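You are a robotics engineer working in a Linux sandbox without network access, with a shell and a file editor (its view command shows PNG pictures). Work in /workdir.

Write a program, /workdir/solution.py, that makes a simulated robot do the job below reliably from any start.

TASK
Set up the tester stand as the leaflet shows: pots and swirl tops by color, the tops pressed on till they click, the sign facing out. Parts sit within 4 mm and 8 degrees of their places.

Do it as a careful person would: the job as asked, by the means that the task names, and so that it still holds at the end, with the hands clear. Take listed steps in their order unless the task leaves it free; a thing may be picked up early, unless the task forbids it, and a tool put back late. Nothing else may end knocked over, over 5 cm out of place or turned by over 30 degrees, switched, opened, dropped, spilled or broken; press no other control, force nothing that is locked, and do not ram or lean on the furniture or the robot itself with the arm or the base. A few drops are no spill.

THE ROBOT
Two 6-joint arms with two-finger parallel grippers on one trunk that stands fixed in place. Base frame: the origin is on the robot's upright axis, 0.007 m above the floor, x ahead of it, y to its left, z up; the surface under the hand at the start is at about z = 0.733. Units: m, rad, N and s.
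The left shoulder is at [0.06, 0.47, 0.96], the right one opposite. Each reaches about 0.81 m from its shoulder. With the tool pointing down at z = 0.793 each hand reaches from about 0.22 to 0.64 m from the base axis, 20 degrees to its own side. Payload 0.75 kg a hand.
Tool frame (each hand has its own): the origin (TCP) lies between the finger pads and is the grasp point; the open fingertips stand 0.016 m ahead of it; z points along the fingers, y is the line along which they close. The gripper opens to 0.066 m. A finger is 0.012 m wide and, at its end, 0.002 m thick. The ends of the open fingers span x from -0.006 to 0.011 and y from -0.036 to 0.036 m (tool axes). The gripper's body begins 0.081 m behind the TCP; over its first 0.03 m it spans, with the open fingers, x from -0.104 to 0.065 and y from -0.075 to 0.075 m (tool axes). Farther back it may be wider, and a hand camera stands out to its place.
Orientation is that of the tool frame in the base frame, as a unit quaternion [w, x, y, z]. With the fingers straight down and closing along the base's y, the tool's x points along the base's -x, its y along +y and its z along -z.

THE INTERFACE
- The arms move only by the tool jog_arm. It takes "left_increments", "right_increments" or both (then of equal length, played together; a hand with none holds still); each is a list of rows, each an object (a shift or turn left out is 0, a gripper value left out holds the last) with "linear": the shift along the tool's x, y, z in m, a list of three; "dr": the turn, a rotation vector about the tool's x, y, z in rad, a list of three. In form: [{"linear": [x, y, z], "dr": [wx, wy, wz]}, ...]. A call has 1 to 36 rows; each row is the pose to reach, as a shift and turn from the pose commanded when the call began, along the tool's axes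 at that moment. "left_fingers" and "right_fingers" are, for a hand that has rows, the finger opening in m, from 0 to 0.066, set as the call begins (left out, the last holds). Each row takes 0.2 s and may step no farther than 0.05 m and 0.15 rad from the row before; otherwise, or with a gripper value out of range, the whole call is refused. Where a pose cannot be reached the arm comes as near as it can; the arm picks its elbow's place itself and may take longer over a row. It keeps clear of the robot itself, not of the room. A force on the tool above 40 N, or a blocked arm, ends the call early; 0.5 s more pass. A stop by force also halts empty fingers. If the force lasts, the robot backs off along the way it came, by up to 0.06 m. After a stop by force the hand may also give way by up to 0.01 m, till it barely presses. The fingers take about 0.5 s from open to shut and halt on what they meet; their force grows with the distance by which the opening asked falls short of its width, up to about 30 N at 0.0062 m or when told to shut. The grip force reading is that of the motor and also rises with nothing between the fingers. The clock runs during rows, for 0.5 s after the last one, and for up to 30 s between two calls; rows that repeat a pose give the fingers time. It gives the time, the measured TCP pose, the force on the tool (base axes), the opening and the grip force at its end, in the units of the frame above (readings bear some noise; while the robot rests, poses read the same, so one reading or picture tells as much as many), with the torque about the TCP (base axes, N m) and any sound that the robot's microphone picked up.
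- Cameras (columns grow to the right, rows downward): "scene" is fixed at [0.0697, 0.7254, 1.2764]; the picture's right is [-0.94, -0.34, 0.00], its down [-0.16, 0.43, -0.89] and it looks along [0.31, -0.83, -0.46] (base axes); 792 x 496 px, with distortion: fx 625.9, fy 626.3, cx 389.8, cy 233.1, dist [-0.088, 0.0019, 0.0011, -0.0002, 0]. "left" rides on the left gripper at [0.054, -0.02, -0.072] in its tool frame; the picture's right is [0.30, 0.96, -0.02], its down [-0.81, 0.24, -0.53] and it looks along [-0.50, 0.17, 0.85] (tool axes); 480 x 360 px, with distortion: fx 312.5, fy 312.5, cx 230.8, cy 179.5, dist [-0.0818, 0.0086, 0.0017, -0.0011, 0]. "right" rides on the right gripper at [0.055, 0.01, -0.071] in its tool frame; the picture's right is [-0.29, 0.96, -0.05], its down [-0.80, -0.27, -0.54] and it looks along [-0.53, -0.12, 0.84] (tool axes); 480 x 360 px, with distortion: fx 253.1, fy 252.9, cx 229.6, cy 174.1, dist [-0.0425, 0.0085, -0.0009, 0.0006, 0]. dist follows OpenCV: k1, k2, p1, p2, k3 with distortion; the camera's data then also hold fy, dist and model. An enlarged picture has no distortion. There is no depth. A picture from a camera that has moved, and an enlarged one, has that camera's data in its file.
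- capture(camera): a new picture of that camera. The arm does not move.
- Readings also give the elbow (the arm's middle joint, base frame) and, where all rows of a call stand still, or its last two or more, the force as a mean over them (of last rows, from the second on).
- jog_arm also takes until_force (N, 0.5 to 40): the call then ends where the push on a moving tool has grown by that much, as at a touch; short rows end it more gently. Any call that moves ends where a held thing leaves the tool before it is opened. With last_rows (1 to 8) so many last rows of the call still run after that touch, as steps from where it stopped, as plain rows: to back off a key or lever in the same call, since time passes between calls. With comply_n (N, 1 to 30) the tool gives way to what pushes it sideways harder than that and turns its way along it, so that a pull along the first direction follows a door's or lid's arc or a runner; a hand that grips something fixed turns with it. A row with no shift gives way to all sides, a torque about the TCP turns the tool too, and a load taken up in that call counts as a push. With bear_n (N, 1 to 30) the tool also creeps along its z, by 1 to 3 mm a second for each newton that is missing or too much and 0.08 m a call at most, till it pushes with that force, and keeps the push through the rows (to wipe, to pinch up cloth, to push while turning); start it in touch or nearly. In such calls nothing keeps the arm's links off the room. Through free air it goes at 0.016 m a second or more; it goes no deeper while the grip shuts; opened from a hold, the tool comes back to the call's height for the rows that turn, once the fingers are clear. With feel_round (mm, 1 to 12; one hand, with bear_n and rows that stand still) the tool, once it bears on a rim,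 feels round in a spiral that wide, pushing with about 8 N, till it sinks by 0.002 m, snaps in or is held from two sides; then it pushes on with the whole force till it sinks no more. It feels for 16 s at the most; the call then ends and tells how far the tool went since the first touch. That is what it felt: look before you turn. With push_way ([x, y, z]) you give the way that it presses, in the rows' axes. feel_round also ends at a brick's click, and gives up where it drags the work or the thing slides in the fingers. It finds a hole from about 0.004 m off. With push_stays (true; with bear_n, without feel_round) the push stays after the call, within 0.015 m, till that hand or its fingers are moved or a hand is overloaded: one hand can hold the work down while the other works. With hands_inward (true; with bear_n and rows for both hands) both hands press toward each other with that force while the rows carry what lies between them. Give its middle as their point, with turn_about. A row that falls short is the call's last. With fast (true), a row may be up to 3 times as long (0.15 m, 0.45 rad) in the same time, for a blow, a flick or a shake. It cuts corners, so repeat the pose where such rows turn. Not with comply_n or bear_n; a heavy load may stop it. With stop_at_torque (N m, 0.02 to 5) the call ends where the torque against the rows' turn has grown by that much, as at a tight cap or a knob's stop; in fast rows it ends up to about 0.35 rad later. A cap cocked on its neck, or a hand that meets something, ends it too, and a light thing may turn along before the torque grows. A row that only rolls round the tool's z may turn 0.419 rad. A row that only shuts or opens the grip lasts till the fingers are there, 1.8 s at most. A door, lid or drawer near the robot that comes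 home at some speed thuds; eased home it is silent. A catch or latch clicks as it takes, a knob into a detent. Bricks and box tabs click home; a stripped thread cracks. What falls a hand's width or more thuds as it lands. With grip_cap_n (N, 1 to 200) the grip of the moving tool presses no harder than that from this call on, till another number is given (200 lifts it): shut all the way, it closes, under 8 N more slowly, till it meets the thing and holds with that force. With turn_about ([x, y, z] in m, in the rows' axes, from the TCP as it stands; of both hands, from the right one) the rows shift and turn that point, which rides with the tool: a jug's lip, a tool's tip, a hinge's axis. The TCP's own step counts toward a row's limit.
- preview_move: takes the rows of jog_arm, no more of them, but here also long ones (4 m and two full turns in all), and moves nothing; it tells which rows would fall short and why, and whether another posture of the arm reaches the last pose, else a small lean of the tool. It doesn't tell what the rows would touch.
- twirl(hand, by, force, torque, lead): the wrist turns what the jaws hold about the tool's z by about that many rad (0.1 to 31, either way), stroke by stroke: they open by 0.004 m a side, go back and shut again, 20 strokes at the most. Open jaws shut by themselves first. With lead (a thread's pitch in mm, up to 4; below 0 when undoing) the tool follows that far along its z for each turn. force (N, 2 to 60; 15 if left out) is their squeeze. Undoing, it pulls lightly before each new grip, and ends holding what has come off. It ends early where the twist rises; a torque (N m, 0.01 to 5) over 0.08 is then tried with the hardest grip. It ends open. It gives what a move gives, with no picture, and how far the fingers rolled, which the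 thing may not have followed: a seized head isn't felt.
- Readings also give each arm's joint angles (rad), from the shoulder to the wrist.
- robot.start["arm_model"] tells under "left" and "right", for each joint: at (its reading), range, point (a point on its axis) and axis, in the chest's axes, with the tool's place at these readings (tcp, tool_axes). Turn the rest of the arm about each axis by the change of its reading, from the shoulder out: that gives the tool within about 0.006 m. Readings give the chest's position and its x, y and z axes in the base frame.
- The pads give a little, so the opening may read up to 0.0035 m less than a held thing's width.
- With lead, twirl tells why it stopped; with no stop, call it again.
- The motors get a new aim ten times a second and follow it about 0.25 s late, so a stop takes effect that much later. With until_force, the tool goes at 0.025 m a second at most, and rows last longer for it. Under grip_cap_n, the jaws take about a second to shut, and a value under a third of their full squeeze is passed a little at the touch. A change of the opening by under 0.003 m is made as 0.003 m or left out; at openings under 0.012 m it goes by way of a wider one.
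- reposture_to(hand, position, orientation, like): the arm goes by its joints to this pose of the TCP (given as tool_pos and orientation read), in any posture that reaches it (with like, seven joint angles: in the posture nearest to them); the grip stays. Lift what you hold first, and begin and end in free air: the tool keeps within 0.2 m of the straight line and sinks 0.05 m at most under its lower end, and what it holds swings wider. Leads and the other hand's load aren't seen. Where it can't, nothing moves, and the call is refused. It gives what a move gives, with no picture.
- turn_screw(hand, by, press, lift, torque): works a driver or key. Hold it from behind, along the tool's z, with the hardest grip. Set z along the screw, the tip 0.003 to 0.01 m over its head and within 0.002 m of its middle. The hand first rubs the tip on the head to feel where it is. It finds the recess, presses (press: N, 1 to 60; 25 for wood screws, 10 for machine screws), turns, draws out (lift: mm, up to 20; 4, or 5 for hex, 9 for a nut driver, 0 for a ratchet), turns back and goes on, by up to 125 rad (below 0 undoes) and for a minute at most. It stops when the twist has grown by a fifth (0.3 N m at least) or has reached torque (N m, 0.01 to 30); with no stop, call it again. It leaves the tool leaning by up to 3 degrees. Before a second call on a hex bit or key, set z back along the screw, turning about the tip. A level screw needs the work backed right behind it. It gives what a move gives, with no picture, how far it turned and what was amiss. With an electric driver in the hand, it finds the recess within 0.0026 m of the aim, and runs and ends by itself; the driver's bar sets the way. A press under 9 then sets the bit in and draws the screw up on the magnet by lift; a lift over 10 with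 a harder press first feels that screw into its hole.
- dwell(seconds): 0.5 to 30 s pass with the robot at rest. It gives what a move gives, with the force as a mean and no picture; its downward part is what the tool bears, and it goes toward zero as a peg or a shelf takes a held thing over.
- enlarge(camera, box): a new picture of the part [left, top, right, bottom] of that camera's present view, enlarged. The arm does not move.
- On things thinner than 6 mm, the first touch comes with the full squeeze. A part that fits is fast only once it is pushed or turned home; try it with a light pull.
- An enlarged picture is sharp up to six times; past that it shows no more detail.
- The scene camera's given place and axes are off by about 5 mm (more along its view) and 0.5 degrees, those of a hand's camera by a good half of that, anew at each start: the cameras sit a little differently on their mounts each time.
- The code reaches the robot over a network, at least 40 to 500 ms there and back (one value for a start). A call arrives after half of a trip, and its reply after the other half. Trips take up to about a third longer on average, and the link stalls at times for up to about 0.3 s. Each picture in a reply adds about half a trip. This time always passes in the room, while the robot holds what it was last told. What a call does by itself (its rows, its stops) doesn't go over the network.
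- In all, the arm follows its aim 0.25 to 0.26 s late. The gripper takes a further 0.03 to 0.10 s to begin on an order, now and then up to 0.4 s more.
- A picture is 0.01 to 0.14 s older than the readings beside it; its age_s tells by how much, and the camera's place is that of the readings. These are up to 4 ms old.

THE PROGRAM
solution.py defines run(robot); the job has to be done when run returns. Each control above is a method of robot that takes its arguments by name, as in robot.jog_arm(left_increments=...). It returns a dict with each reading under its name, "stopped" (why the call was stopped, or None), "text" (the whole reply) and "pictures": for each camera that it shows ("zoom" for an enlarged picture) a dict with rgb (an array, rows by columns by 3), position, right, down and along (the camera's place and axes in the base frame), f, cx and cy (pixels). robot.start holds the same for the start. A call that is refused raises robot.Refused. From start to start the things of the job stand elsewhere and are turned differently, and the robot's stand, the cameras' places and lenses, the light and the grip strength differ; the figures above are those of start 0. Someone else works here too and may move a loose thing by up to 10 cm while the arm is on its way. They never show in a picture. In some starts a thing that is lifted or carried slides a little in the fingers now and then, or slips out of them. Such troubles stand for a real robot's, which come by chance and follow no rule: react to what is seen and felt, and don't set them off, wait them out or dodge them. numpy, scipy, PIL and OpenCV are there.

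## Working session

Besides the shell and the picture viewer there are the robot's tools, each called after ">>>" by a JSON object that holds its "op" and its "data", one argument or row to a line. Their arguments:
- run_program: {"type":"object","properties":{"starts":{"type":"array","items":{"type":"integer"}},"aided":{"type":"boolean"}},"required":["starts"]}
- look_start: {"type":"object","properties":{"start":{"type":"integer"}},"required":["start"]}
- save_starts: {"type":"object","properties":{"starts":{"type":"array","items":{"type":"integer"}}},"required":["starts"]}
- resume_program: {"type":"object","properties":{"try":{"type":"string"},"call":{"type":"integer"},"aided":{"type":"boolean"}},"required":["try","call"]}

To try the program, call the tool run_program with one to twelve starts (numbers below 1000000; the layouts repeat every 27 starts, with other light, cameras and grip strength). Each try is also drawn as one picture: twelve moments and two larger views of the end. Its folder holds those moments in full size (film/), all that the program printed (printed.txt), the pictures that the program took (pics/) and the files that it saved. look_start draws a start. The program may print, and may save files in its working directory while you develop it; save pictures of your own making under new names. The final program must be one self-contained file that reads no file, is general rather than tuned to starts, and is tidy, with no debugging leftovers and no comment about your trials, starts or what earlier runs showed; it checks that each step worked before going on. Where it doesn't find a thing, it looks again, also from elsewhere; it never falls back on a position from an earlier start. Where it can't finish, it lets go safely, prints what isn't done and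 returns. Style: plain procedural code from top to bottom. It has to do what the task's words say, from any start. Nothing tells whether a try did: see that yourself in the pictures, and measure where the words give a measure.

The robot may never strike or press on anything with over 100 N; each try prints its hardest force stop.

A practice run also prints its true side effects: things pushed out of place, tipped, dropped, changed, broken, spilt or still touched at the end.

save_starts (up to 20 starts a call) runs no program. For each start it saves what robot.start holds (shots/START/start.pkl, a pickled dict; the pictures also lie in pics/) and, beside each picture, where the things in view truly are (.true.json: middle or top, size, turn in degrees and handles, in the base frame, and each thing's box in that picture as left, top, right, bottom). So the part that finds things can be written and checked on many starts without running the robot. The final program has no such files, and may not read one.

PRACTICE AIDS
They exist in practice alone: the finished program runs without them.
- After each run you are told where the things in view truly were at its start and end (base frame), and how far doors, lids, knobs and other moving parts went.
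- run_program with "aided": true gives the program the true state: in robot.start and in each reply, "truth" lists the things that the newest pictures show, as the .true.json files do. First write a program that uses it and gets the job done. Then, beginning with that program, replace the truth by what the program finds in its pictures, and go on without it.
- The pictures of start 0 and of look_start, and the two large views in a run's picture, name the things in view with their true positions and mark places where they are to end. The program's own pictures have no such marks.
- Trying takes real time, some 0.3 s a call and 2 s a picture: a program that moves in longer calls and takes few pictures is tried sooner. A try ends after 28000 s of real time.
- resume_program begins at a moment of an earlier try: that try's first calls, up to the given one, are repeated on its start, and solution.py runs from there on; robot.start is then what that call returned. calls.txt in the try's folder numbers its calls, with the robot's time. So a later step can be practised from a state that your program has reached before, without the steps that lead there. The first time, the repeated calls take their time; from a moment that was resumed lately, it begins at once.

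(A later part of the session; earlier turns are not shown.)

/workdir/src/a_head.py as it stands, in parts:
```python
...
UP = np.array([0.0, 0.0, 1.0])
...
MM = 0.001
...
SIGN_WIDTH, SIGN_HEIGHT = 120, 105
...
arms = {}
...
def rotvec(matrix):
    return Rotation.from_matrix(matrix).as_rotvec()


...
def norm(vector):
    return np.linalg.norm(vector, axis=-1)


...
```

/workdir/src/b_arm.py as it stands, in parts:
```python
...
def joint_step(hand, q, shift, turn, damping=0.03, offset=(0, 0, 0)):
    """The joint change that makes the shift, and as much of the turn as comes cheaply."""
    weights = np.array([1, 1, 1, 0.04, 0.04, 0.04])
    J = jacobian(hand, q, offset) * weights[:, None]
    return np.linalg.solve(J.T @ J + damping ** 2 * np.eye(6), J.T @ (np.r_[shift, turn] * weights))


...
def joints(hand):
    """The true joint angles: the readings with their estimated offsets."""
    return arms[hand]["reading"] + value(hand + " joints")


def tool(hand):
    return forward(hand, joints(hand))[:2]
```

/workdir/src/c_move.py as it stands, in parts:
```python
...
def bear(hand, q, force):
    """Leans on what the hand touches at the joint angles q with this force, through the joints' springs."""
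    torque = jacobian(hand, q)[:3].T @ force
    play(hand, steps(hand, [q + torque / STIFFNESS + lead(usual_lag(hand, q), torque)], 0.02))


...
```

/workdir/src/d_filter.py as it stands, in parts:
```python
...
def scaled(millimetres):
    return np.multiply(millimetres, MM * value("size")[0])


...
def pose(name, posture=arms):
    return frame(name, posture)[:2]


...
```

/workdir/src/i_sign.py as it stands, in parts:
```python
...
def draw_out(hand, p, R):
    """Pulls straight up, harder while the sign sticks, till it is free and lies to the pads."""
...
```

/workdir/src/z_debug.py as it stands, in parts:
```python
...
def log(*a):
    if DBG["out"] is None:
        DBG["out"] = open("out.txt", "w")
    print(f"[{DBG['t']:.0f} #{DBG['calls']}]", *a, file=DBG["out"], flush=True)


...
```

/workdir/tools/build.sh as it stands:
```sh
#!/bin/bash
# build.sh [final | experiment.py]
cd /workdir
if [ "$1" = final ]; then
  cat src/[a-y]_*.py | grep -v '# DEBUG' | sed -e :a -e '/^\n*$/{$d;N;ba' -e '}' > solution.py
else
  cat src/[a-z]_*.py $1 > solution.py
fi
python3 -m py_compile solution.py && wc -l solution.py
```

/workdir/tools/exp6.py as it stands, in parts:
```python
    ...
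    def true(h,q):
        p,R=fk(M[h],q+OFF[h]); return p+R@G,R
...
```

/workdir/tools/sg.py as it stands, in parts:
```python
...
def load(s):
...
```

```bash
cd /workdir && cat src/h_parts.py src/i_sign.py src/k_run.py src/z_debug.py
```

```text
# ---------------------------------------------------------------- pots and tops

GRIP_HEIGHT = {"pot": 15.5, "top": 7.5}
LEANS = np.radians([-135, -90, -45, -35, 0, 10, 20, 28, 36, 45, 55, 90, 135])  # between the tool and the part's axis
HANDLING = 4  # the cost of taking a thing up once more


def gape():
    """The opening that passes a pot or a top."""
    return scaled(2 * RADIUS) + 0.012


def grasp(hand, name, foot, axes, lean):
    """The least troublesome way to hold the part at this pose with this lean: cost, pinch point, tool axes."""
    p = foot + scaled(GRIP_HEIGHT[kind(name)]) * axes[:, 2]
    R = (about(2, heading(axes[:, 2])) @ about(1, np.arccos(np.clip(axes[2, 2], -1, 1)))
         @ leaning(np.arange(24) * np.pi / 12, lean))
    R = R[(np.abs(R[:, 2, 1]) < 0.2) & (R[:, 2, 2] < -0.5)]
    if not len(R):
        return NEVER, p, EYE
    points = obstacles(name)
    points = points[(norm((points - p)[:, :2]) > scaled(25)) | (points[:, 2] > p[2] + scaled(1))]
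    cost = trouble(hand, p, R, gape(), points) + 2 * (R[:, 2, 2] + 1)
    return cost.min(), p, R[cost.argmin()]


def free_spots(name):
    """Clear places on the table, between the things that were found on it."""
    spots = grid(np.arange(0.2, 0.7, 0.03), np.arange(-0.33, 0.34, 0.03), value("table"))
    spots = spots[[cv2.pointPolygonTest(world["field"], tuple(spot[:2].tolist()), False) > 0 for spot in spots]]
    room = np.minimum(norm(spots[:, None, :2] - obstacles(name)[:, :2]).min(axis=1), 0.08)
    chosen = []
    for index in np.argsort(0.1 * np.abs(spots[:, 1]) - room):
        if room[index] > 0.045 and all(norm(spots[index] - spot) > 0.05 for spot in chosen):
            chosen.append(spots[index])
    return chosen[:30]


def plan(name):
    """The hand and lean to take the part with, and where to set it down: None for its seat, or a pose on the
    table from which it can go on, in the other hand or the right way up."""
    holds = list(itertools.product(HANDS, LEANS))
    places = [pose(name), seat(name)]
    costs = [[grasp(hand, name, *place, lean)[0] for hand, lean in holds] for place in places]
    holder = things[name]["on"]
    if holder in HANDS:
        nearest = LEANS[np.abs(LEANS - lean_in(holder)).argmin()]
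        costs[0] = [0 if hold == (holder, nearest) else NEVER for hold in holds]
    if np.add(*costs).min() > np.min(costs, axis=1).sum() + HANDLING:
        for spot in free_spots(name):
            places.append((spot, EYE))
            if places[0][1][2, 2] < 0.7:
                lying = about(2, heading(spot - arms[nearer_hand(spot)]["shoulder"])) @ about(1, -np.pi / 2)
                places.append((spot + scaled(RADIUS * UP - 13 * lying[:, 2]), lying))
        costs += [[grasp(hand, name, *place, lean)[0] for hand, lean in holds] for place in places[2:]]
    costs = np.array(costs)
    hops = (costs[:, None] + costs).min(axis=2) + HANDLING
    to_go = np.where(np.arange(len(places)) == 1, 0, NEVER)
    for _ in range(3):
        to_go = np.minimum(to_go, (hops + to_go).min(axis=1))
    goal = 1 + np.argmin((hops[0] + to_go)[1:])
    log("plan", name, holds[np.argmin(costs[0] + costs[goal])], goal, places[goal][0], costs[[0, goal], np.argmin(costs[0] + costs[goal])], to_go[0])  # DEBUG
    if to_go[0] >= NEVER:
        raise Setback(f"there is no way to bring the {name} to its place")
    return *holds[np.argmin(costs[0] + costs[goal])], places[goal] if goal > 1 else None


def in_hand(hand):
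    """The held thing's foot and axes, seen from the pinch point in the tool's axes."""
    (p, R), (foot, axes) = tool(hand), pose(arms[hand]["holds"])
    return R.T @ (foot - p), R.T @ axes


def lean_in(hand):
    axis = in_hand(hand)[1][:, 2]
    return np.arctan2(-axis[0], -axis[2])


def has_hold(hand, name):
    opening = arms[hand]["opening"]
    return 0.8 * MM < opening < 18 * MM if name == "sign" else abs(opening - scaled(2 * RADIUS) + 2 * MM) < 6 * MM


def pick(hand, name, lean):
    park(OTHER[hand])
    _, p, R = grasp(hand, name, *pose(name), lean)
    travel(hand, p + 0.042 * UP, R, gape())
    for height, tolerance in ((0.018, 2 * MM), (0, 1.2 * MM)):
        look(snap(hand), name)
        planned, p = p, pose(name)[0] + scaled(GRIP_HEIGHT[kind(name)]) * pose(name)[1][:, 2]
        if norm(p - planned) > 0.008:
            raise Setback(f"the {name} has been moved")
        servo(hand, p + height * UP, R, tolerance, tolerance + height / 6)
    if norm(tool(hand)[0] - p) > 0.004:
        raise Setback(f"the fingers did not get round the {name}")
    grip(hand, 0)
    if not has_hold(hand, name):
        lose(name)
        raise Setback(f"the fingers missed the {name}")
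    (p, R), (foot, axes) = tool(hand), pose(name)
    off_centre = (foot + scaled(GRIP_HEIGHT[kind(name)]) * axes[:, 2] - p) @ R[:, 1]
    put(name, hand, foot - off_centre * R[:, 1], axes, leeway([4, 0.5, 4], [3, 12, 3]), leeway([0.7, 0.4, 0.7], 1.5))
    arms[hand]["holds"] = name
    rise(hand, 0.04)
    look(snap(hand))


def carrying(hand, foot, axes, R):
    """The tool pose, near the axes R, that holds the part at this foot and along these axes' z."""
    offset, held = in_hand(hand)
    R = rot(np.cross(R @ held[:, 2], axes[:, 2])) @ R
    return foot - R @ offset, R


def hover(hand, foot, axes):
    """Brings the held part a little over this pose; gives the tool's axes."""
    cost, _, R = grasp(hand, arms[hand]["holds"], foot, axes, lean_in(hand))
    if cost >= NEVER:
        raise Setback(f"the {arms[hand]['holds']} can't be set down as it is held")
    p, R = carrying(hand, foot, axes, R)
    travel(hand, p + 0.03 * UP, R)
    return R


def let_go(hand, opening):
    bear(hand, joints(hand), 0 * UP)
    grip(hand, opening)
    arms[hand]["holds"] = None


def step_back(hand):
    p, R = tool(hand)
    follow(hand, route(hand, [(p + 0.03 * UP, R), (p + 0.04 * UP - 0.025 * R[:, 2], R)], 0.012))


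def set_aside(hand, name, foot, axes):
    R = hover(hand, foot, axes)
    look(snap(hand))
    p, R = carrying(hand, foot, axes, R)
    servo(hand, p + MM * UP, R, 4 * MM, tries=6)
    on_table(name, *pose(name))
    let_go(hand, gape())
    step_back(hand)
    look(snap(hand), name)


def press(hand, p, R):
    """Pushes straight down, harder and harder, till the top clicks."""
    arm, sideways = arms[hand], np.zeros(3)
    for force in range(10, 44, 3):
        here, axes = tool(hand)
        if clicked(hand) or norm(arm["force"]) > 32 or (force > 16 and here[2] > p[2] + 3 * MM):
            break
        step = joint_step(hand, joints(hand), (p - here) * [1, 1, 0], rotvec(R @ axes.T))
        bear(hand, joints(hand) + step, sideways - force * UP)
        sideways += arm["force"] * [0.5, 0.5, 0]
        log("press", force, np.round((tool(hand)[0] - p) * 1000, 1), arm["force"])  # DEBUG


def clicked(hand):
    return "snap" in arms[hand]["heard"] or "click" in arms[hand]["heard"]


def in_place(name):
    (p, R), (foot, axes) = pose(name), seat(name)
    return norm(p - foot) < 3.5 * MM and R[2, 2] > np.cos(np.radians(7)) and (name != "sign" or R[:, 1] @ axes[:, 1] > 0.99)


def on_stand(name):
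    put(name, "stand", *seat(name), leeway(3, 6), leeway([0.7, 0.7, 0.4], 0.7))


def set_in(hand, name):
    """Sets a pot into its ring, or presses a top on to its pot."""
    below = [name.replace("top", "pot")] * (name in TOPS)
    R = hover(hand, *seat(name))
    look(snap(hand), "stand")
    foot, axes = seat(name)
    for pot in below:
        foot[:2] = pose(pot)[0][:2]
    p, level = carrying(hand, foot, axes, R)
    if norm((p - tool(hand)[0])[:2]) > 0.012 or norm(rotvec(level @ R.T)) > 0.12:
        raise Setback(f"the {name} or the stand has shifted")
    arms[hand]["heard"] = ""
    servo(hand, p + (0.007 if below else 0.0105) * UP, level, 0.8 * MM)
    servo(hand, p + 0.002 * UP, level, 2.5 * MM, tries=4, sink=5 * MM)
    doubt("stand", leeway([0.3, 0.3, 0], [0, 0, 0.1]))
    if below:
        press(hand, p, level)
    if not (clicked(hand) if below else tool(hand)[0][2] < p[2] + 0.005):
        raise Setback(f"the {name} did not go home")
    on_stand(name)
    let_go(hand, gape() - 0.002)
    step_back(hand)
    look(snap(hand), "stand", name)
    if not in_place(name):
        on_table(name, *pose(name))
        raise Setback(f"the {name} does not sit right")


def advance_part(name):
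    """Moves the part once, to its seat or to a place on the way."""
    hand, lean, aside = plan(name)
    if not arms[hand]["holds"]:
        pick(hand, name, lean)
        if abs(lean_in(hand) - lean) > 0.1:
            aside = plan(name)[2]
    if aside:
        set_aside(hand, name, *aside)
    else:
        set_in(hand, name)


# ---------------------------------------------------------------- the sign

SLIT = 0.032  # the opening that passes the sign
# A hold on the sign: the hand, the place along the top edge in mm, the lean in the sign's plane, the way round.
HOLDS = list(itertools.product(HANDS, (-42, 0, 42), np.radians([-65, -50, -35, -18, 0, 18, 35, 50, 65]), (0, np.pi)))
TILTS = np.radians([0, 8, 16, 24, 32, 40])  # out of the sign's plane; it lies to the pads once it is lifted


def sign_grasp(hold, foot, axes, tilt=0):
    """The tool's pose. Tilted fingers take less of the sign; else they would wedge it between its rails."""
    _, along, lean, way = hold
    place = [along, 2.5, SIGN_HEIGHT - 10] if tilt > 0.1 else [along, 0, SIGN_HEIGHT - 17]
    return foot + axes @ scaled(place), axes @ about(0, tilt) @ about(1, np.pi + lean) @ about(2, way)


def hold_costs(foot, axes, tilt=0):
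    """How troublesome each of the holds is with the sign at this pose."""
    costs = []
    for hand in HANDS:
        p, R = map(np.array, zip(*(sign_grasp(hold, foot, axes, tilt) for hold in HOLDS if hold[0] == hand)))
        costs += list(trouble(hand, p, R, SLIT, obstacles("sign"), 0.02) + 0.3 * strain(hand, p + 0.025 * UP, R))
    return np.array(costs) + (tilt / 0.25) ** 2


def meetings():
    """For each two holds: how troublesome it is to pass the sign from one to the other, and the best pose for it."""
    poses = [(np.r_[x, y, value("table") + 0.125], about(2, turn))
             for x, y, turn in grid([0.31, 0.38], [-0.06, 0, 0.06], [-np.pi / 2, np.pi / 2])]
    costs, leftward = np.transpose([hold_costs(*each) for each in poses]), np.array([axes[1, 0] for _, axes in poses])
    p, R = map(np.array, zip(*(sign_grasp(hold, 2 * UP, EYE) for hold in HOLDS)))
    pairs = np.full((len(HOLDS), len(HOLDS), len(poses)), NEVER)
    for first, (hand, along, _, _) in enumerate(HOLDS):
        apart = SIDE[hand] * np.array([(along - other[1]) * (other[0] != hand) for other in HOLDS])
        for second, gap in zip(np.flatnonzero(apart), clearance(p[apart != 0], R[apart != 0], 0, gripper(p[first], R[first]))):
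            if gap > 0.015:
                pairs[first, second] = costs[first] + costs[second] + 0.1 / gap + NEVER * (apart[second] * leftward < 0)
    return pairs.min(axis=2) + HANDLING, [[poses[index] for index in row] for row in pairs.argmin(axis=2)]


def plan_sign():
    """The tilt to take the sign with, and each hold that it is to be in, with the pose to bring it to."""
    holder = things["sign"]["on"]
    takes = np.array([[0 if hold == arms[holder]["hold"] else NEVER for hold in HOLDS]] if holder in HANDS else
                     [hold_costs(*pose("sign"), tilt) for tilt in TILTS])
    to_go = hold_costs(*seat("sign")) + [abs(along) / 100 + lean ** 2 for _, along, lean, _ in HOLDS]
    chains = [[(hold, None)] for hold in HOLDS]
    if (takes + to_go).min() > takes.min() + to_go.min() + HANDLING:
        passes, poses = meetings()
        for _ in range(3):
            nexts, costs = (passes + to_go).argmin(axis=1), (passes + to_go).min(axis=1)
            chains = [[(HOLDS[now], poses[now][then])] + chains[then] if costs[now] < to_go[now] else chains[now]
                      for now, then in enumerate(nexts)]
            to_go = np.minimum(to_go, costs)
    tilt, first = np.unravel_index(np.argmin(takes + to_go), takes.shape)
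    log("plan sign", round(np.degrees(TILTS[tilt])), [(h[0], h[1], round(np.degrees(h[2])), round(h[3])) for h, _ in chains[first]], f"take {takes[tilt, first]:.1f} rest {to_go[first]:.1f}")  # DEBUG
    if takes[tilt, first] + to_go[first] >= NEVER:
        raise Setback("there is no way to bring the sign to its slot")
    return TILTS[tilt], chains[first]


def draw_out(hand, p, R):
    """Pulls straight up, harder while the sign sticks, till it is free and lies to the pads."""
    force, last = 4, p[2]
    for _ in range(16):
        here, axes = tool(hand)
        log("pull", force, np.round((here - p) * 1000, 1), arms[hand]["force"], arms[hand]["opening"])  # DEBUG
        if here[2] > p[2] + 0.02 and arms[hand]["opening"] < 3.5 * MM:
            return True
        force, last = min(22, force + 2 * (here[2] < last + 2 * MM)), here[2]
        step = joint_step(hand, joints(hand), (p - here) * [1, 1, 0] + 0.004 * UP, rotvec(R @ axes.T))
        bear(hand, joints(hand) + step, force * UP + 6 * R[:, 1] * R[2, 1])
    return False


def take_sign(hold, tilt):
    """Takes the sign from where it stands, or from the other hand."""
    hand, giver = hold[0], things["sign"]["on"]
    if giver not in HANDS:
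        park(OTHER[hand])
        for turn in (-20, 20):
            look(face_sign(hand, *pose("sign"), turn), "sign")
    p, R = sign_grasp(hold, *pose("sign"), tilt)
    travel(hand, p + 0.045 * UP, R, SLIT)
    servo(hand, p + 0.028 * UP, R, 3 * MM, 5 * MM, tries=5)
    servo(hand, p, R, 1.5 * MM, 2 * MM)
    if norm(tool(hand)[0] - p) > 0.005:
        raise Setback("the fingers did not get round the sign")
    grip(hand, 0)
    if not has_hold(hand, "sign"):
        raise Setback("the fingers missed the sign")
    (offset, turn), standing = sign_grasp(hold, 0, EYE), pose("sign")
    axes = tool(hand)[1] @ turn.T
    put("sign", hand, tool(hand)[0] - axes @ offset, axes, leeway([8, 1, 8], [1, 8, 1]), leeway([5, 0.8, 5], [0.5, 4, 0.5]))
    arms[hand].update(holds="sign", hold=hold)
    if giver in HANDS:
        let_go(giver, SLIT)
        step_back(giver)
    elif draw_out(hand, p, R):
        move(hand, p + 0.055 * UP - 0.08 * tilt * standing[1][:, 1], R)
    else:
        move(hand, p, R, 0.004)
        on_table("sign", *standing)
        let_go(hand, SLIT)
        raise Setback("the sign sticks")


def face_sign(hand, foot, axes, turn=0):
    """Takes a picture of a sign at this pose, from the side of its print as far as the arm can get there."""
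    askew = np.degrees(heading(about(2, -heading(foot - arms[hand]["shoulder"])) @ axes[:, 1]))
    return aim(hand, foot + 0.04 * UP, 0.28, turn + (askew - np.clip(askew, -35, 35)) * (abs(askew) < 145), 10)


def gauge_sign(hand):
    """Shows the print to the other hand's camera, which measures how the sign lies in the fingers."""
    other, p = OTHER[hand], np.r_[0.36, 0.1 * SIDE[hand], value("table") + 0.25]
    R = about(2, heading(p - arms[other]["shoulder"]) + 0.35 * SIDE[other] - np.pi / 2) @ about(0, -0.5)
    park(other)
    travel(hand, p, R @ leaning(arms[hand]["hold"][3], 0))
    for turn in (-5, 40):
        (p, R), (foot, axes) = tool(hand), pose("sign")
        view = aim(other, foot + scaled(SIGN_HEIGHT / 2) * axes[:, 2], 0.24, turn * SIDE[other], 10)
        if not has_hold(hand, "sign"):
            raise Setback("the sign has slipped out of the fingers")
        look(view, "sign")
        log("pinch on sign", -in_hand(hand)[0] @ in_hand(hand)[1] / scaled(1), np.degrees(lean_in(hand)))  # DEBUG
    park(other)


def holding_sign(hand, foot, axes):
    """The tool pose that holds the sign at this pose."""
    offset, held = in_hand(hand)
    return foot - axes @ held.T @ offset, axes @ held.T


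def slot_in(hand):
    depth = scaled(SLOT_TOP - DECK)
    p, R = holding_sign(hand, *seat("sign"))
    travel(hand, p + (depth + 0.018) * UP, R)
    look(face_sign(OTHER[hand], *seat("sign")), "stand")
    log(err("sign"))  # DEBUG
    look(snap(hand))
    (p, R), (offset, held) = holding_sign(hand, *seat("sign")), in_hand(hand)
    corners = offset + np.outer([-0.5, 0.5], scaled(SIGN_WIDTH) * held[:, 0])
    servo(hand, p + (depth + 0.004) * UP, R, marks=corners)
    snap(OTHER[hand]); log(err("sign"), err("stand"))  # DEBUG
    servo(hand, p, R, 2 * MM, tries=7, sink=6 * MM, marks=corners)
    snap(OTHER[hand]); log(err("sign"), err("stand"))  # DEBUG
    if tool(hand)[0][2] > p[2] + depth / 2:
        raise Setback("the sign did not go into its slot")
    on_stand("sign")
    let_go(hand, SLIT)
    step_back(hand)
    foot, axes = seat("sign")
    hand = max(HANDS, key=lambda each: (foot - arms[each]["shoulder"]) @ axes[:, 1])
    park(OTHER[hand])
    look(face_sign(hand, foot, axes), "stand", "sign")
    if not in_place("sign"):
        on_table("sign", *pose("sign"))
        raise Setback("the sign does not sit right")


def advance_sign():
    tilt, chain = plan_sign()
    for hold, meeting in chain:
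        if not arms[hold[0]]["holds"]:
            take_sign(hold, tilt * (hold == chain[0][0]))
        gauge_sign(hold[0])
        if meeting:
            travel(hold[0], *holding_sign(hold[0], *meeting))
        else:
            slot_in(hold[0])


# ---------------------------------------------------------------- the job

JOB = POTS + TOPS + ["sign"]


def recover():
    """After a setback: notes what the hands have lost and brings them into free air."""
    for hand, arm in arms.items():
        if arm["holds"] and not has_hold(hand, arm["holds"]):
            lose(arm["holds"])
            arm["holds"] = None
        if tool(hand)[0][2] < value("table") + 0.16:
            bear(hand, joints(hand), 0 * UP)
            if not arm["holds"] and arm["opening"] < gape() - 0.003:
                grip(hand, min(gape(), arm["opening"] + 0.02))
            rise(hand, 0.04)
        if not arm["in_step"]:
            fall_in_step(hand)


def work_on(name):
    """Goes on with this part till it sits, or till too much has gone wrong."""
    shaken = False
    for _ in range(10):
        try:
            if shaken:
                recover()
            for lost in ("stand", name):
                if lost in world["lost"]:
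                    search(lost)
            if is_seated(name):
                return True
            shaken = False
            if name == "sign":
                advance_sign()
            else:
                advance_part(name)
        except (Setback, world["robot"].Refused) as setback:
            print(f"{name}: {setback}")
            log("SETBACK", name, setback)  # DEBUG
            shaken = True
    return is_seated(name)


def run(robot):
    set_up(robot)
    views = [develop(hand, robot.start["pictures"][hand]) for hand in HANDS]
    recover()
    views += sweep()
    take_stock(views)
    log("stock", value("table"), value("size"), *[err(n) for n in ("stand", "sign")], [n for n in POTS + TOPS if n not in things])  # DEBUG
    world["lost"] = {name: pose("stand")[0] for name in SHAPES if name not in things}
    world["field"] = cv2.convexHull(np.float32(np.vstack([solid(name) for name in SHAPES if name in things])[:, :2]))
    for name in JOB:
        if not work_on(name):
            break
    for hand in HANDS:
        park(hand)


# DEBUG-BEGIN
import copy, pickle, time
DBG = {"out": None, "t": 0, "views": [], "truth": {}, "calls": 0, "n": 0}
np.set_printoptions(linewidth=200, suppress=True, precision=3)


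def log(*a):
    if DBG["out"] is None:
        DBG["out"] = open("out.txt", "w")
    print(f"[{DBG['t']:.0f} #{DBG['calls']}]", *a, file=DBG["out"], flush=True)


def log_play(hand, reply):
    DBG["t"] = reply["t"]
    DBG["calls"] += 1
    extra = {k: v for k, v in reply.items() if not k.startswith(("left", "right", "chest", "text", "pictures", "truth")) and v is not None and k != "t"}
    if extra:
        log("EVENT", hand, extra)
    with open("moves.txt", "a") as f:
        print(DBG["calls"], reply["t"], hand, np.round(tool(hand)[0] * 1000, 1), np.round((arms[hand]["command"] - arms[hand]["reading"]) * 1000), arms[hand]["force"], arms[hand]["opening"], reply[hand + "_grip_force"], np.round(joints(hand), 2), file=f)


def note(view, name, **what):
    view.setdefault("notes", {}).setdefault(name, {}).update(what)


def snap(hand):
    reply = world["robot"].capture(camera=hand)
    DBG["calls"] += 1
    for t in reply.get("truth") or []:
        DBG["truth"][t["name"].replace("tester ", "").replace("swirl ", "")] = dict(t, call=DBG["calls"])
    picture = dict(reply["pictures"][hand])
    picture["rgb"] = cv2.imencode(".png", picture["rgb"])[1]
    with open("looks.pkl", "ab") as f:
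        pickle.dump({"call": DBG["calls"], "hand": hand, "picture": picture, "truth": DBG["truth"], "arms": arms, "things": things,
                     "world": {k: v for k, v in world.items() if k != "robot"}, "start": None if DBG["n"] else world["robot"].start}, f)
    DBG["n"] += 1
    return develop(hand, reply["pictures"][hand])


def err(name):
    t = DBG["truth"].get(name)
    if t is None or name not in things:
        return "-"
    p, R = pose(name)
    c = p + R[:, 2] * scaled({"pot": 12.5, "top": 18, "sign": 52.5, "stand": 22}[kind(name)])
    yaw = f" yaw{(np.degrees(heading(R[:, 0])) - t['yaw'] + 180) % 360 - 180:.1f}" if name in ("sign", "stand") else ""
    return f"{name} err{np.round((c - t['centre']) * 1000, 1).tolist()} tilt {np.degrees(np.arccos(min(1, R[2, 2]))):.1f}/{t['tilt']}{yaw}" + ("" if t["call"] == DBG["calls"] else " (old)")
# DEBUG-END
```

```bash
cd /workdir && cat tools/sg.py && python3 tools/sg.py 2>&1 | tail -20; ls runs | tail -8; grep -h -E "pull|pinch|plan|servo|SETB" runs/016_start12/out.txt | head -50
```

```text
exec(open('/workdir/tools/off.py').read())
import json
VERB[0]=1
def load(s):
    T={}
    for f in glob.glob(f'shots/{s}/pics/*.true.json'):
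        for t in json.load(open(f))['things']: T[t['name']]=t
    r=Rob(); r.start=pickle.load(open(f'shots/{s}/start.pkl','rb')); set_up(r)
    st,sg=T['tester stand'],T['tester sign']; believe('table',st['foot_top_z'][0],[.001]); believe('size',st['size'][0]/.3,[.01])
    on_table('stand',np.r_[st['centre'][:2],value('table')],about(2,np.radians(st['yaw'])))
    on_table('sign',np.r_[sg['centre'][:2],sg['foot_top_z'][0]],about(2,np.radians(sg['yaw'])))
    for n in POTS+TOPS: on_stand(n)
    return st,sg
if __name__=='__main__':
  for s in range(14):
    st,sg=load(s); print(s,st['yaw'],end=' '); t=time.time()
    try: plan_sign()
    except Setback as e: print(e)
  print(time.time()-t)
0 -96.0 plan sign 24 [('right', 42, 18, 3)] take 4.3 rest 0.7
1 -111.0 plan sign 16 [('right', 42, 35, 3)] take 2.4 rest 1.0
2 -161.0 plan sign 32 [('right', 42, 18, 3)] take 5.9 rest 1.1
3 17.0 plan sign 32 [('right', 0, -18, 0)] take 8.5 rest 0.7
4 -84.0 plan sign 24 [('right', 42, 18, 0), ('left', -42, -50, 0)] take 5.2 rest 9.8
5 5.0 plan sign 24 [('right', 0, -18, 0)] take 4.5 rest 0.7
6 156.0 plan sign 24 [('right', 0, 0, 3)] take 3.4 rest 0.2
7 7.0 plan sign 32 [('right', 0, -18, 0)] take 8.4 rest 1.5
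8 -2.0 plan sign 8 [('right', 42, 35, 0), ('left', -42, -35, 0)] take 1.4 rest 8.3
9 33.0 plan sign 8 [('right', 42, 35, 3), ('left', -42, -35, 3)] take 1.3 rest 8.2
10 -16.0 plan sign 0 [('right', 0, -18, 3)] take 0.5 rest 0.8
11 136.0 plan sign 8 [('right', 42, 65, 0), ('left', -42, 18, 3)] take 2.3 rest 11.2
12 35.0 plan sign 40 [('right', -42, -18, 0)] take 10.5 rest 0.6
13 174.0 plan sign 8 [('right', 0, 0, 3)] take 0.7 rest 0.1
0.05882406234741211
013_start12
013_start7
014_start12
014_start7
015_start12
015_start7
016_start12
016_start7
[51 #28] plan sign 40 [('right', -42, -18, 0)] take 10.8 rest 0.6
[77 #34] servo ok 1 [ 0.7 -0.4  2.1] turn [ 0.1 -0.6 -0.3] F [2.3 1.3 1.4]
[80 #37] servo ok 3 [-0.5 -1.1  0.5] turn [-0.2 -0.7 -0.1] F [ 3.8  2.8 -2.3]
[82 #38] pull 4 [-0.3  1.   0.7] [-3.9 -1.3  1.2] 0.0114
[86 #39] SETBACK sign the right arm was stopped: stopped in row 9 (right hand): the held thing left the tool; the commanded pose is now the measured one
[100 #47] plan sign 32 [('right', -42, -18, 0)] take 8.8 rest 0.6
[116 #54] servo ok 2 [-1.2  0.5 -1.9] turn [-0.2 -0.2  0. ] F [ 0.5  0.8 -2.9]
[123 #59] servo ok 5 [-0.8 -0.3 -1.4] turn [ 0.3 -0.8  0.7] F [ 4.6  2.2 -1.7]
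[124 #60] pull 4 [-0.1  0.9  2.3] [1.6 2.9 4.6] 0.0083
[127 #61] pull 4 [ 7.  -1.2 17.9] [ 0.7  2.  -2.4] 0.0079
[128 #62] pull 4 [13.9 -3.6 50. ] [ 6.1  3.5 -0.8] 0.0016
[139 #66] pinch on sign [-44.446  -0.65  107.603] 18.067137342341667
[142 #68] pinch on sign [-44.207  -0.619 107.598] 18.05099441677042
[165 #78] servo ok 5 [ 0.2 -0.9 -0.5] turn [ 0.  -0.1 -0. ] F [3.1 5.9 0. ]
[170 #83] servo ok 4 [0.4 1.2 1.2] turn [ 0.6 -0.2  0. ] F [-1.  -1.4  1. ]
```

```bash
cd /workdir && python3 -c "
import json,glob
for s in (12,7):
    for f in glob.glob(f'shots/{s}/pics/*.true.json'):
        d=json.load(open(f))
        d=d if isinstance(d,list) else d.get('things',d)
        for t in d:
            if 'sign' in t['name']: print(s,f[-22:],t)
"; cat tools/lk.py
```

```text
12 cs/000_scene.true.json {'name': 'tester sign', 'centre': [0.73, -0.256, 0.79], 'size': [0.12, 0.003, 0.105], 'yaw': -75.0, 'tilt': 1, 'foot_top_z': [0.738, 0.843], 'box': [598, 271, 670, 375]}
12 cs/000_right.true.json {'name': 'tester sign', 'centre': [0.73, -0.256, 0.79], 'size': [0.12, 0.003, 0.105], 'yaw': -75.0, 'tilt': 1, 'foot_top_z': [0.738, 0.843], 'box': [281, 222, 379, 302]}
12 ics/000_left.true.json {'name': 'tester sign', 'centre': [0.73, -0.256, 0.79], 'size': [0.12, 0.003, 0.105], 'yaw': -75.0, 'tilt': 1, 'foot_top_z': [0.738, 0.843]}
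7 cs/000_scene.true.json {'name': 'tester sign', 'centre': [0.739, -0.336, 0.805], 'size': [0.119, 0.003, 0.104], 'yaw': -82.0, 'tilt': 0, 'foot_top_z': [0.753, 0.857], 'box': [479, 183, 525, 242]}
7 cs/000_right.true.json {'name': 'tester sign', 'centre': [0.739, -0.336, 0.805], 'size': [0.119, 0.003, 0.104], 'yaw': -82.0, 'tilt': 0, 'foot_top_z': [0.753, 0.857], 'box': [166, 251, 239, 310]}
7 ics/000_left.true.json {'name': 'tester sign', 'centre': [0.739, -0.336, 0.805], 'size': [0.119, 0.003, 0.104], 'yaw': -82.0, 'tilt': 0, 'foot_top_z': [0.753, 0.857]}
# lk.py cols zoom run:call,call ... : re-run looks offline with overlay (wanted = held + stand + things near the tool)
exec(open('/workdir/tools/off.py').read())
ims=[];lab=[]
for a in sys.argv[3:]:
    if a=='-p': continue
    d,cs=a.split(':'); L={l['call']:l for l in looks('runs/'+d.replace('_','_start'))}
    for c in cs.split(','):
        l=L[int(c)]; v=restore(l); p=tool(l['hand'])[0]
        W=[n for n in SHAPES if n in things and (n in('stand','sign') or things[n]['on'] in HANDS or norm((pose(n)[0]-p)[:2])<.04)]
        seen=study(v,W); print(d,c,*[f"{err(n)} {n in seen} {v['notes'][n]['score']:.2f} n{len(v['notes'][n].get('miss',[]))} chi{v['notes'][n].get('chi',-1):.0f};" for n in W])
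        ims.append(overlay(v,float(sys.argv[2]),'-p' in sys.argv)); lab.append(d+' '+c)
cv2.imwrite('tmp/m.png',mont(ims,int(sys.argv[1]),labels=lab))
```

```bash
cd /workdir && grep -H -E "pinch|plan sign" runs/01[2-6]_start{12,7,4}/out.txt 2>/dev/null | cut -c6-140
python3 - <<'E'
import re
s=open('src/i_sign.py').read()
s=s.replace('''TILTS = np.radians([0, 8, 16, 24, 32, 40])''','''TILTS = np.radians(np.arange(0, 45, 4))''')
s=s.replace('''    """The tool's pose. Tilted fingers take less of the sign; else they would wedge it between its rails."""
    _, along, lean, way = hold
    place = [along, 2.5, SIGN_HEIGHT - 10] if tilt > 0.1 else [along, 0, SIGN_HEIGHT - 17]
    return foot + axes @ scaled(place), axes''','''    _, along, lean, way = hold
    return foot + axes @ scaled([along, 0, SIGN_HEIGHT - BITE]), axes''')
s=s.replace("SLIT = 0.032  # the opening that passes the sign\n","SLIT = 0.032  # the opening that passes the sign\nBITE = 19  # how far under its top edge it is pinched, in mm\n")
s=s.replace("(tilt / 0.25) ** 2","(tilt / 0.25) ** 2 + (tilt / 0.42) ** 6")
a=s.index("def draw_out"); b=s.index("def take_sign")
s=s[:a]+'''def draw_out(hand, p, R):
    """Pulls up, harder while the sign sticks, till it is free and lies to the pads. Tilted fingers lever its top
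    toward the robot, which would wedge it between its rails; so the hand pushes outward to keep it upright."""
    force, last = 100 * arms[hand]["opening"] * 3 * R[:, 2] * [1, 1, 0] / max(norm(R[:2, 2]), 0.3) + UP, p[2] - 0.01
    for _ in range(24):
        here, axes = tool(hand)
        log("pull", np.round(force, 1), np.round((here - p) * 1000, 1), arms[hand]["force"], arms[hand]["opening"])  # DEBUG
        if here[2] > p[2] + 0.024 and arms[hand]["opening"] < 3.5 * MM:
            return True
        force[:2] += 200 * (p - here)[:2]
        force[2], last = np.clip(force[2] + 400 * np.clip(last + 0.004 - here[2], -0.002, 0.004), 0, 22), here[2]
        step = joint_step(hand, joints(hand), (p - here) * [1, 1, 0] + 0.003 * UP, rotvec(R @ axes.T))
        bear(hand, joints(hand) + step, force)
    return False


'''+s[b:]
s=s.replace('''force, last = 100 * arms[hand]["opening"] * 3 * R[:, 2] * [1, 1, 0] / max(norm(R[:2, 2]), 0.3) + UP, p[2] - 0.01''','''force, last = 7 * R[2, 1] * R[:, 1] * [1, 1, 0], tool(hand)[0][2]''')
open('src/i_sign.py','w').write(s)
E
cat > tmp/exp.py <<'E'
JOB=["sign"]
E
tools/build.sh tmp/exp.py; python3 tools/sg.py
```

```text
012_start12/out.txt:[51 #28] plan sign 32 [('right', 42, 18, 0), ('left', -42, -35, 3)] take 7.8 rest 9.5
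012_start12/out.txt:[98 #45] plan sign 0 [('right', 42, 18, 0), ('left', -42, -35, 3)] take 0.0 rest 9.5
012_start12/out.txt:[105 #49] plan sign 0 [('right', 42, 18, 0), ('left', -42, -35, 3)] take 0.0 rest 9.5
012_start12/out.txt:[112 #53] plan sign 0 [('right', 42, 18, 0), ('left', -42, -35, 3)] take 0.0 rest 9.5
012_start12/out.txt:[119 #57] plan sign 0 [('right', 42, 18, 0), ('left', -42, -35, 3)] take 0.0 rest 9.5
013_start12/out.txt:[51 #28] plan sign 40 [('right', -42, -18, 0)] take 10.8 rest 0.6
013_start12/out.txt:[105 #57] plan sign 0 [('right', -42, -18, 0)] take 0.0 rest 0.6
013_start12/out.txt:[110 #61] plan sign 0 [('right', -42, -18, 0)] take 0.0 rest 0.6
014_start12/out.txt:[51 #28] plan sign 40 [('right', -42, -18, 0)] take 10.8 rest 0.6
014_start12/out.txt:[92 #43] plan sign 40 [('right', -42, -18, 0)] take 11.0 rest 0.6
014_start12/out.txt:[136 #66] plan sign 0 [('right', -42, -18, 0)] take 0.0 rest 0.6
014_start12/out.txt:[141 #70] plan sign 0 [('right', -42, -18, 0)] take 0.0 rest 0.6
014_start12/out.txt:[150 #73] pinch on sign [-42.303  -0.977  97.894] 24.912042006507157
014_start12/out.txt:[152 #75] pinch on sign [-42.087  -0.876  97.997] 24.90811789831608
015_start12/out.txt:[51 #28] plan sign 40 [('right', -42, -18, 0)] take 10.9 rest 0.6
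015_start12/out.txt:[99 #45] plan sign 40 [('right', -42, -18, 0)] take 11.0 rest 0.6
016_start12/out.txt:[51 #28] plan sign 40 [('right', -42, -18, 0)] take 10.8 rest 0.6
016_start12/out.txt:[100 #47] plan sign 32 [('right', -42, -18, 0)] take 8.8 rest 0.6
016_start12/out.txt:[139 #66] pinch on sign [-44.446  -0.65  107.603] 18.067137342341667
016_start12/out.txt:[142 #68] pinch on sign [-44.207  -0.619 107.598] 18.05099441677042
012_start7/out.txt:[50 #28] plan sign 32 [('right', 0, -18, 0)] take 7.8 rest 1.6
012_start7/out.txt:[96 #44] plan sign 0 [('right', 0, -18, 0)] take 0.0 rest 1.6
012_start7/out.txt:[114 #55] plan sign 40 [('right', 0, -18, 3)] take 9.1 rest 1.9
012_start7/out.txt:[209 #106] plan sign 8 [('right', -42, -18, 0)] take 0.8 rest 0.8
012_start7/out.txt:[273 #140] plan sign 8 [('right', -42, -18, 0)] take 0.7 rest 0.8
012_start7/out.txt:[284 #146] plan sign 8 [('right', -42, -18, 0)] take 0.7 rest 0.8
012_start7/out.txt:[347 #180] plan sign 8 [('right', -42, -18, 0)] take 0.7 rest 0.8
013_start7/out.txt:[50 #28] plan sign 32 [('right', 0, -18, 0)] take 8.1 rest 1.6
013_start7/out.txt:[123 #69] plan sign 40 [('right', 0, -18, 3)] take 9.5 rest 1.9
013_start7/out.txt:[164 #98] plan sign 0 [('right', 0, -18, 3)] take 0.0 rest 1.9
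013_start7/out.txt:[170 #102] plan sign 0 [('right', 0, -18, 3)] take 0.0 rest 1.9
013_start7/out.txt:[176 #106] plan sign 0 [('right', 0, -18, 3)] take 0.0 rest 1.9
013_start7/out.txt:[182 #110] plan sign 0 [('right', 0, -18, 3)] take 0.0 rest 1.9
014_start7/out.txt:[50 #28] plan sign 32 [('right', 0, -18, 0)] take 8.0 rest 1.6
014_start7/out.txt:[107 #51] plan sign 40 [('right', 0, -18, 0)] take 9.9 rest 1.6
014_start7/out.txt:[144 #70] plan sign 0 [('right', 0, -18, 0)] take 0.0 rest 1.6
014_start7/out.txt:[152 #73] pinch on sign [-2.884 -0.741 97.319] 25.919299379755234
014_start7/out.txt:[155 #75] pinch on sign [-2.888 -0.936 97.555] 25.95334173446366
015_start7/out.txt:[50 #28] plan sign 32 [('right', 0, -18, 0)] take 8.2 rest 1.6
015_start7/out.txt:[100 #46] plan sign 32 [('right', 0, -18, 0)] take 8.3 rest 1.6
016_start7/out.txt:[50 #28] plan sign 32 [('right', 0, -18, 0)] take 8.2 rest 1.5
016_start7/out.txt:[95 #43] pinch on sign [-0.363 -0.802 98.179] 18.157722873108373
016_start7/out.txt:[98 #45] pinch on sign [-0.227 -0.815 98.321] 18.147197653898928
012_start4/out.txt:[47 #28] plan sign 32 [('right', 42, 18, 0), ('left', -42, -50, 0)] take 6.1 rest 9.8
1448 solution.py
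0 -96.0 plan sign 20 [('right', 42, 18, 3)] take 4.8 rest 0.7
1 -111.0 plan sign 12 [('right', 42, 35, 3)] take 2.2 rest 1.0
2 -161.0 plan sign 24 [('right', 42, 18, 3)] take 6.3 rest 1.1
3 17.0 plan sign 28 [('right', -42, 0, 0)] take 8.9 rest 2.4
4 -84.0 plan sign 24 [('right', 42, 18, 0), ('left', -42, -50, 0)] take 5.8 rest 9.9
5 5.0 plan sign 20 [('right', 0, -18, 0)] take 4.7 rest 0.7
6 156.0 plan sign 20 [('right', 0, 0, 3)] take 3.3 rest 0.2
7 7.0 plan sign 32 [('right', 0, -18, 0)] take 13.4 rest 1.5
8 -2.0 plan sign 8 [('right', 42, 35, 0), ('left', -42, -35, 0)] take 1.3 rest 8.3
9 33.0 plan sign 8 [('right', 42, 35, 3), ('left', -42, -35, 3)] take 1.3 rest 8.2
10 -16.0 plan sign 4 [('right', 0, -18, 3)] take 0.4 rest 0.8
11 136.0 plan sign 8 [('right', 42, 65, 0), ('left', -42, 18, 3)] take 2.2 rest 11.1
12 35.0 plan sign 36 [('right', 0, -18, 0)] take 20.1 rest 2.3
13 174.0 plan sign 8 [('right', 0, 0, 3)] take 0.6 rest 0.1
0.08906769752502441
```

>>> {"op": "run_program", "data": {
  "starts": [12,7,3,2],
  "aided": true
}}

```text
start 12: the program ran to its end; ended at 155 s after 78 calls; force stops 0; side effects: none; picture: runs/017_start12/film.png
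truly, at the start (base frame, m): tester stand middle [0.447, 0.029, 0.754], turned 35.0 degrees; red tester pot middle [0.575, -0.288, 0.744], turned -172.0 degrees; orange tester pot middle [0.397, 0.205, 0.744], turned 120.0 degrees; yellow tester pot middle [0.497, -0.38, 0.744], turned 44.0 degrees; green tester pot middle [0.648, 0.107, 0.744], turned 16.0 degrees; blue tester pot middle [0.295, -0.2, 0.744], turned -14.0 degrees; tester sign middle [0.73, -0.256, 0.79], turned -75.0 degrees; red swirl top middle [0.501, 0.223, 0.75], turned 108.0 degrees; orange swirl top middle [0.462, -0.327, 0.75], turned 145.0 degrees; yellow swirl top middle [0.239, 0.174, 0.75], turned -140.0 degrees; green swirl top middle [0.313, 0.155, 0.75], turned -23.0 degrees; blue swirl top middle [0.5, -0.233, 0.75], turned -91.0 degrees; shelf divider middle [0.568, -0.508, 0.762], turned -75.0 degrees; glue stick pack middle [0.657, -0.447, 0.774], turned -109.0 degrees; shelf divider middle [0.572, -0.54, 0.762], turned -74.0 degrees; shelf divider middle [0.597, -0.569, 0.762], turned -66.0 degrees
truly, at the end (base frame, m): tester stand middle [0.447, 0.029, 0.754], turned 35.0 degrees; red tester pot middle [0.575, -0.288, 0.744], turned -172.0 degrees; orange tester pot middle [0.397, 0.205, 0.744], turned 120.0 degrees; yellow tester pot middle [0.497, -0.38, 0.744], turned 44.0 degrees; green tester pot middle [0.648, 0.107, 0.744], turned 16.0 degrees; blue tester pot middle [0.295, -0.2, 0.744], turned -14.0 degrees; tester sign middle [0.421, 0.064, 0.81], turned 35.0 degrees; red swirl top middle [0.501, 0.223, 0.75], turned 108.0 degrees; orange swirl top middle [0.462, -0.327, 0.75], turned 145.0 degrees; yellow swirl top middle [0.239, 0.174, 0.75], turned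 -140.0 degrees; green swirl top middle [0.313, 0.155, 0.75], turned -23.0 degrees; blue swirl top middle [0.5, -0.233, 0.75], turned -91.0 degrees; shelf divider middle [0.568, -0.508, 0.762], turned -75.0 degrees; shelf divider middle [0.572, -0.54, 0.762], turned -74.0 degrees; shelf divider middle [0.597, -0.569, 0.762], turned -66.0 degrees; glue stick pack middle [0.657, -0.447, 0.774], turned -109.0 degrees

start 7: the program ran to its end; ended at 160 s after 84 calls; force stops 0; side effects: none; picture: runs/017_start7/film.png
truly, at the start (base frame, m): tester stand middle [0.507, -0.071, 0.769], turned 7.0 degrees; red tester pot middle [0.572, 0.084, 0.759], turned -123.0 degrees; orange tester pot middle [0.353, 0.175, 0.759], turned 134.0 degrees; yellow tester pot middle [0.64, 0.326, 0.759], turned 115.0 degrees; green tester pot middle [0.445, -0.293, 0.759], turned 50.0 degrees; blue tester pot middle [0.489, -0.409, 0.759], turned -96.0 degrees; tester sign middle [0.739, -0.336, 0.805], turned -82.0 degrees; red swirl top middle [0.347, 0.062, 0.765], turned 83.0 degrees; orange swirl top middle [0.657, -0.24, 0.765], turned -162.0 degrees; yellow swirl top middle [0.556, -0.211, 0.765], turned 49.0 degrees; green swirl top middle [0.5, -0.279, 0.765], turned 74.0 degrees; blue swirl top middle [0.438, 0.02, 0.765], turned 11.0 degrees; glue stick pack middle [0.623, -0.51, 0.793], turned -83.0 degrees
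truly, at the end (base frame, m): tester stand middle [0.507, -0.071, 0.769], turned 7.0 degrees; red tester pot middle [0.572, 0.084, 0.759], turned -123.0 degrees; orange tester pot middle [0.353, 0.175, 0.759], turned 134.0 degrees; yellow tester pot middle [0.64, 0.326, 0.759], turned 115.0 degrees; green tester pot middle [0.445, -0.293, 0.759], turned 50.0 degrees; blue tester pot middle [0.489, -0.409, 0.759], turned -96.0 degrees; tester sign middle [0.501, -0.03, 0.824], turned 7.0 degrees; red swirl top middle [0.347, 0.062, 0.765], turned 83.0 degrees; orange swirl top middle [0.657, -0.24, 0.765], turned -162.0 degrees; yellow swirl top middle [0.556, -0.211, 0.765], turned 49.0 degrees; green swirl top middle [0.5, -0.279, 0.765], turned 74.0 degrees; blue swirl top middle [0.438, 0.02, 0.765], turned 11.0 degrees; shelf divider middle [0.551, -0.571, 0.776], turned -82.0 degrees; shelf divider middle [0.556, -0.61, 0.776], turned -82.0 degrees; glue stick pack middle [0.623, -0.51, 0.793], turned -83.0 degrees; shelf divider middle [0.568, -0.659, 0.776], turned -83.0 degrees

start 3: the program ran to its end; ended at 644 s after 334 calls; force stops 0; side effects: try card was dropped, not set down; picture: runs/017_start3/film.png
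truly, at the start (base frame, m): tester stand middle [0.491, -0.059, 0.758], turned 17.0 degrees; red tester pot middle [0.386, -0.334, 0.748], turned -13.0 degrees; orange tester pot middle [0.504, 0.1, 0.748], turned 171.0 degrees; yellow tester pot middle [0.357, -0.219, 0.748], turned -86.0 degrees; green tester pot middle [0.583, -0.302, 0.748], turned -104.0 degrees; blue tester pot middle [0.56, 0.27, 0.748], turned -27.0 degrees; tester sign middle [0.706, -0.296, 0.797], turned -92.0 degrees; red swirl top middle [0.587, 0.159, 0.753], turned 90.0 degrees; orange swirl top middle [0.552, -0.201, 0.753], turned 93.0 degrees; yellow swirl top middle [0.338, 0.133, 0.753], turned -95.0 degrees; green swirl top middle [0.419, 0.211, 0.753], turned 2.0 degrees; blue swirl top middle [0.647, -0.241, 0.753], turned 152.0 degrees; shelf divider middle [0.503, -0.499, 0.764], turned -88.0 degrees; glue stick pack middle [0.609, -0.484, 0.778], turned -85.0 degrees; shelf divider middle [0.507, -0.552, 0.764], turned -88.0 degrees; crayon box middle [0.67, -0.43, 0.782], turned -139.0 degrees
truly, at the end (base frame, m): tester stand middle [0.491, -0.059, 0.758], turned 17.0 degrees; red tester pot middle [0.386, -0.334, 0.748], turned -13.0 degrees; orange tester pot middle [0.504, 0.1, 0.748], turned 171.0 degrees; yellow tester pot middle [0.357, -0.219, 0.748], turned -86.0 degrees; green tester pot middle [0.583, -0.302, 0.748], turned -104.0 degrees; blue tester pot middle [0.56, 0.27, 0.748], turned -27.0 degrees; tester sign middle [0.841, -0.308, 0.736], turned -95.0 degrees; red swirl top middle [0.587, 0.159, 0.753], turned 90.0 degrees; orange swirl top middle [0.552, -0.201, 0.753], turned 93.0 degrees; yellow swirl top middle [0.338, 0.133, 0.753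], turned -95.0 degrees; green swirl top middle [0.419, 0.211, 0.753], turned 2.0 degrees; blue swirl top middle [0.647, -0.241, 0.753], turned 152.0 degrees; shelf divider middle [0.503, -0.499, 0.764], turned -88.0 degrees; shelf divider middle [0.507, -0.552, 0.764], turned -88.0 degrees; shelf divider middle [0.508, -0.594, 0.764], turned -88.0 degrees; glue stick pack middle [0.609, -0.484, 0.778], turned -85.0 degrees
sign: the right arm was stopped: stopped in row 2 (right hand): the held thing left the tool; the commanded pose is now the measured one
sign: the sign is nowhere to be seen
sign: the sign is nowhere to be seen
sign: the sign is nowhere to be seen
sign: the sign is nowhere to be seen
sign: the sign is nowhere to be seen
sign: the sign is nowhere to be seen
sign: the sign is nowhere to be seen
sign: the sign is nowhere to be seen
sign: the sign is nowhere to be seen

start 2: the program ran to its end; ended at 137 s after 87 calls; force stops 1, the hardest at 40 N; side effects: none; picture: runs/017_start2/film.png
truly, at the start (base frame, m): tester stand middle [0.486, 0.054, 0.77], turned -161.0 degrees; red tester pot middle [0.565, 0.224, 0.761], turned 18.0 degrees; orange tester pot middle [0.644, -0.112, 0.761], turned -151.0 degrees; yellow tester pot middle [0.447, 0.168, 0.761], turned -171.0 degrees; green tester pot middle [0.575, -0.206, 0.761], turned 105.0 degrees; blue tester pot middle [0.352, -0.128, 0.761], turned 74.0 degrees; tester sign middle [0.69, -0.189, 0.807], turned -80.0 degrees; red swirl top middle [0.306, 0.256, 0.766], turned 135.0 degrees; orange swirl top middle [0.415, -0.27, 0.766], turned -89.0 degrees; yellow swirl top middle [0.341, 0.176, 0.766], turned 43.0 degrees; green swirl top middle [0.469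, -0.084, 0.766], turned -139.0 degrees; blue swirl top middle [0.384, 0.281, 0.766], turned 28.0 degrees; shelf divider middle [0.51, -0.428, 0.778], turned -80.0 degrees; glue stick pack middle [0.587, -0.387, 0.792], turned -55.0 degrees
truly, at the end (base frame, m): tester stand middle [0.486, 0.054, 0.77], turned -161.0 degrees; red tester pot middle [0.565, 0.224, 0.761], turned 18.0 degrees; orange tester pot middle [0.644, -0.112, 0.761], turned -151.0 degrees; yellow tester pot middle [0.447, 0.168, 0.761], turned -171.0 degrees; green tester pot middle [0.575, -0.206, 0.761], turned 105.0 degrees; blue tester pot middle [0.352, -0.128, 0.761], turned 74.0 degrees; tester sign middle [0.5, 0.015, 0.828], turned -161.0 degrees; red swirl top middle [0.306, 0.256, 0.766], turned 135.0 degrees; orange swirl top middle [0.415, -0.27, 0.766], turned -89.0 degrees; yellow swirl top middle [0.341, 0.176, 0.766], turned 43.0 degrees; green swirl top middle [0.469, -0.084, 0.766], turned -139.0 degrees; blue swirl top middle [0.384, 0.281, 0.766], turned 28.0 degrees; shelf divider middle [0.51, -0.428, 0.778], turned -80.0 degrees; shelf divider middle [0.525, -0.51, 0.778], turned -80.0 degrees; shelf divider middle [0.55, -0.462, 0.778], turned -79.0 degrees; glue stick pack middle [0.587, -0.387, 0.792], turned -55.0 degrees
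sign: the right arm was stopped: stopped in row 1 (right hand): the arm was blocked; the commanded pose is now the measured one
sign: the right arm was stopped: stopped in row 4 (right hand): the force on the tool passed its limit at 40 N (the readings are from after the stop); the commanded pose is now the measured one
```

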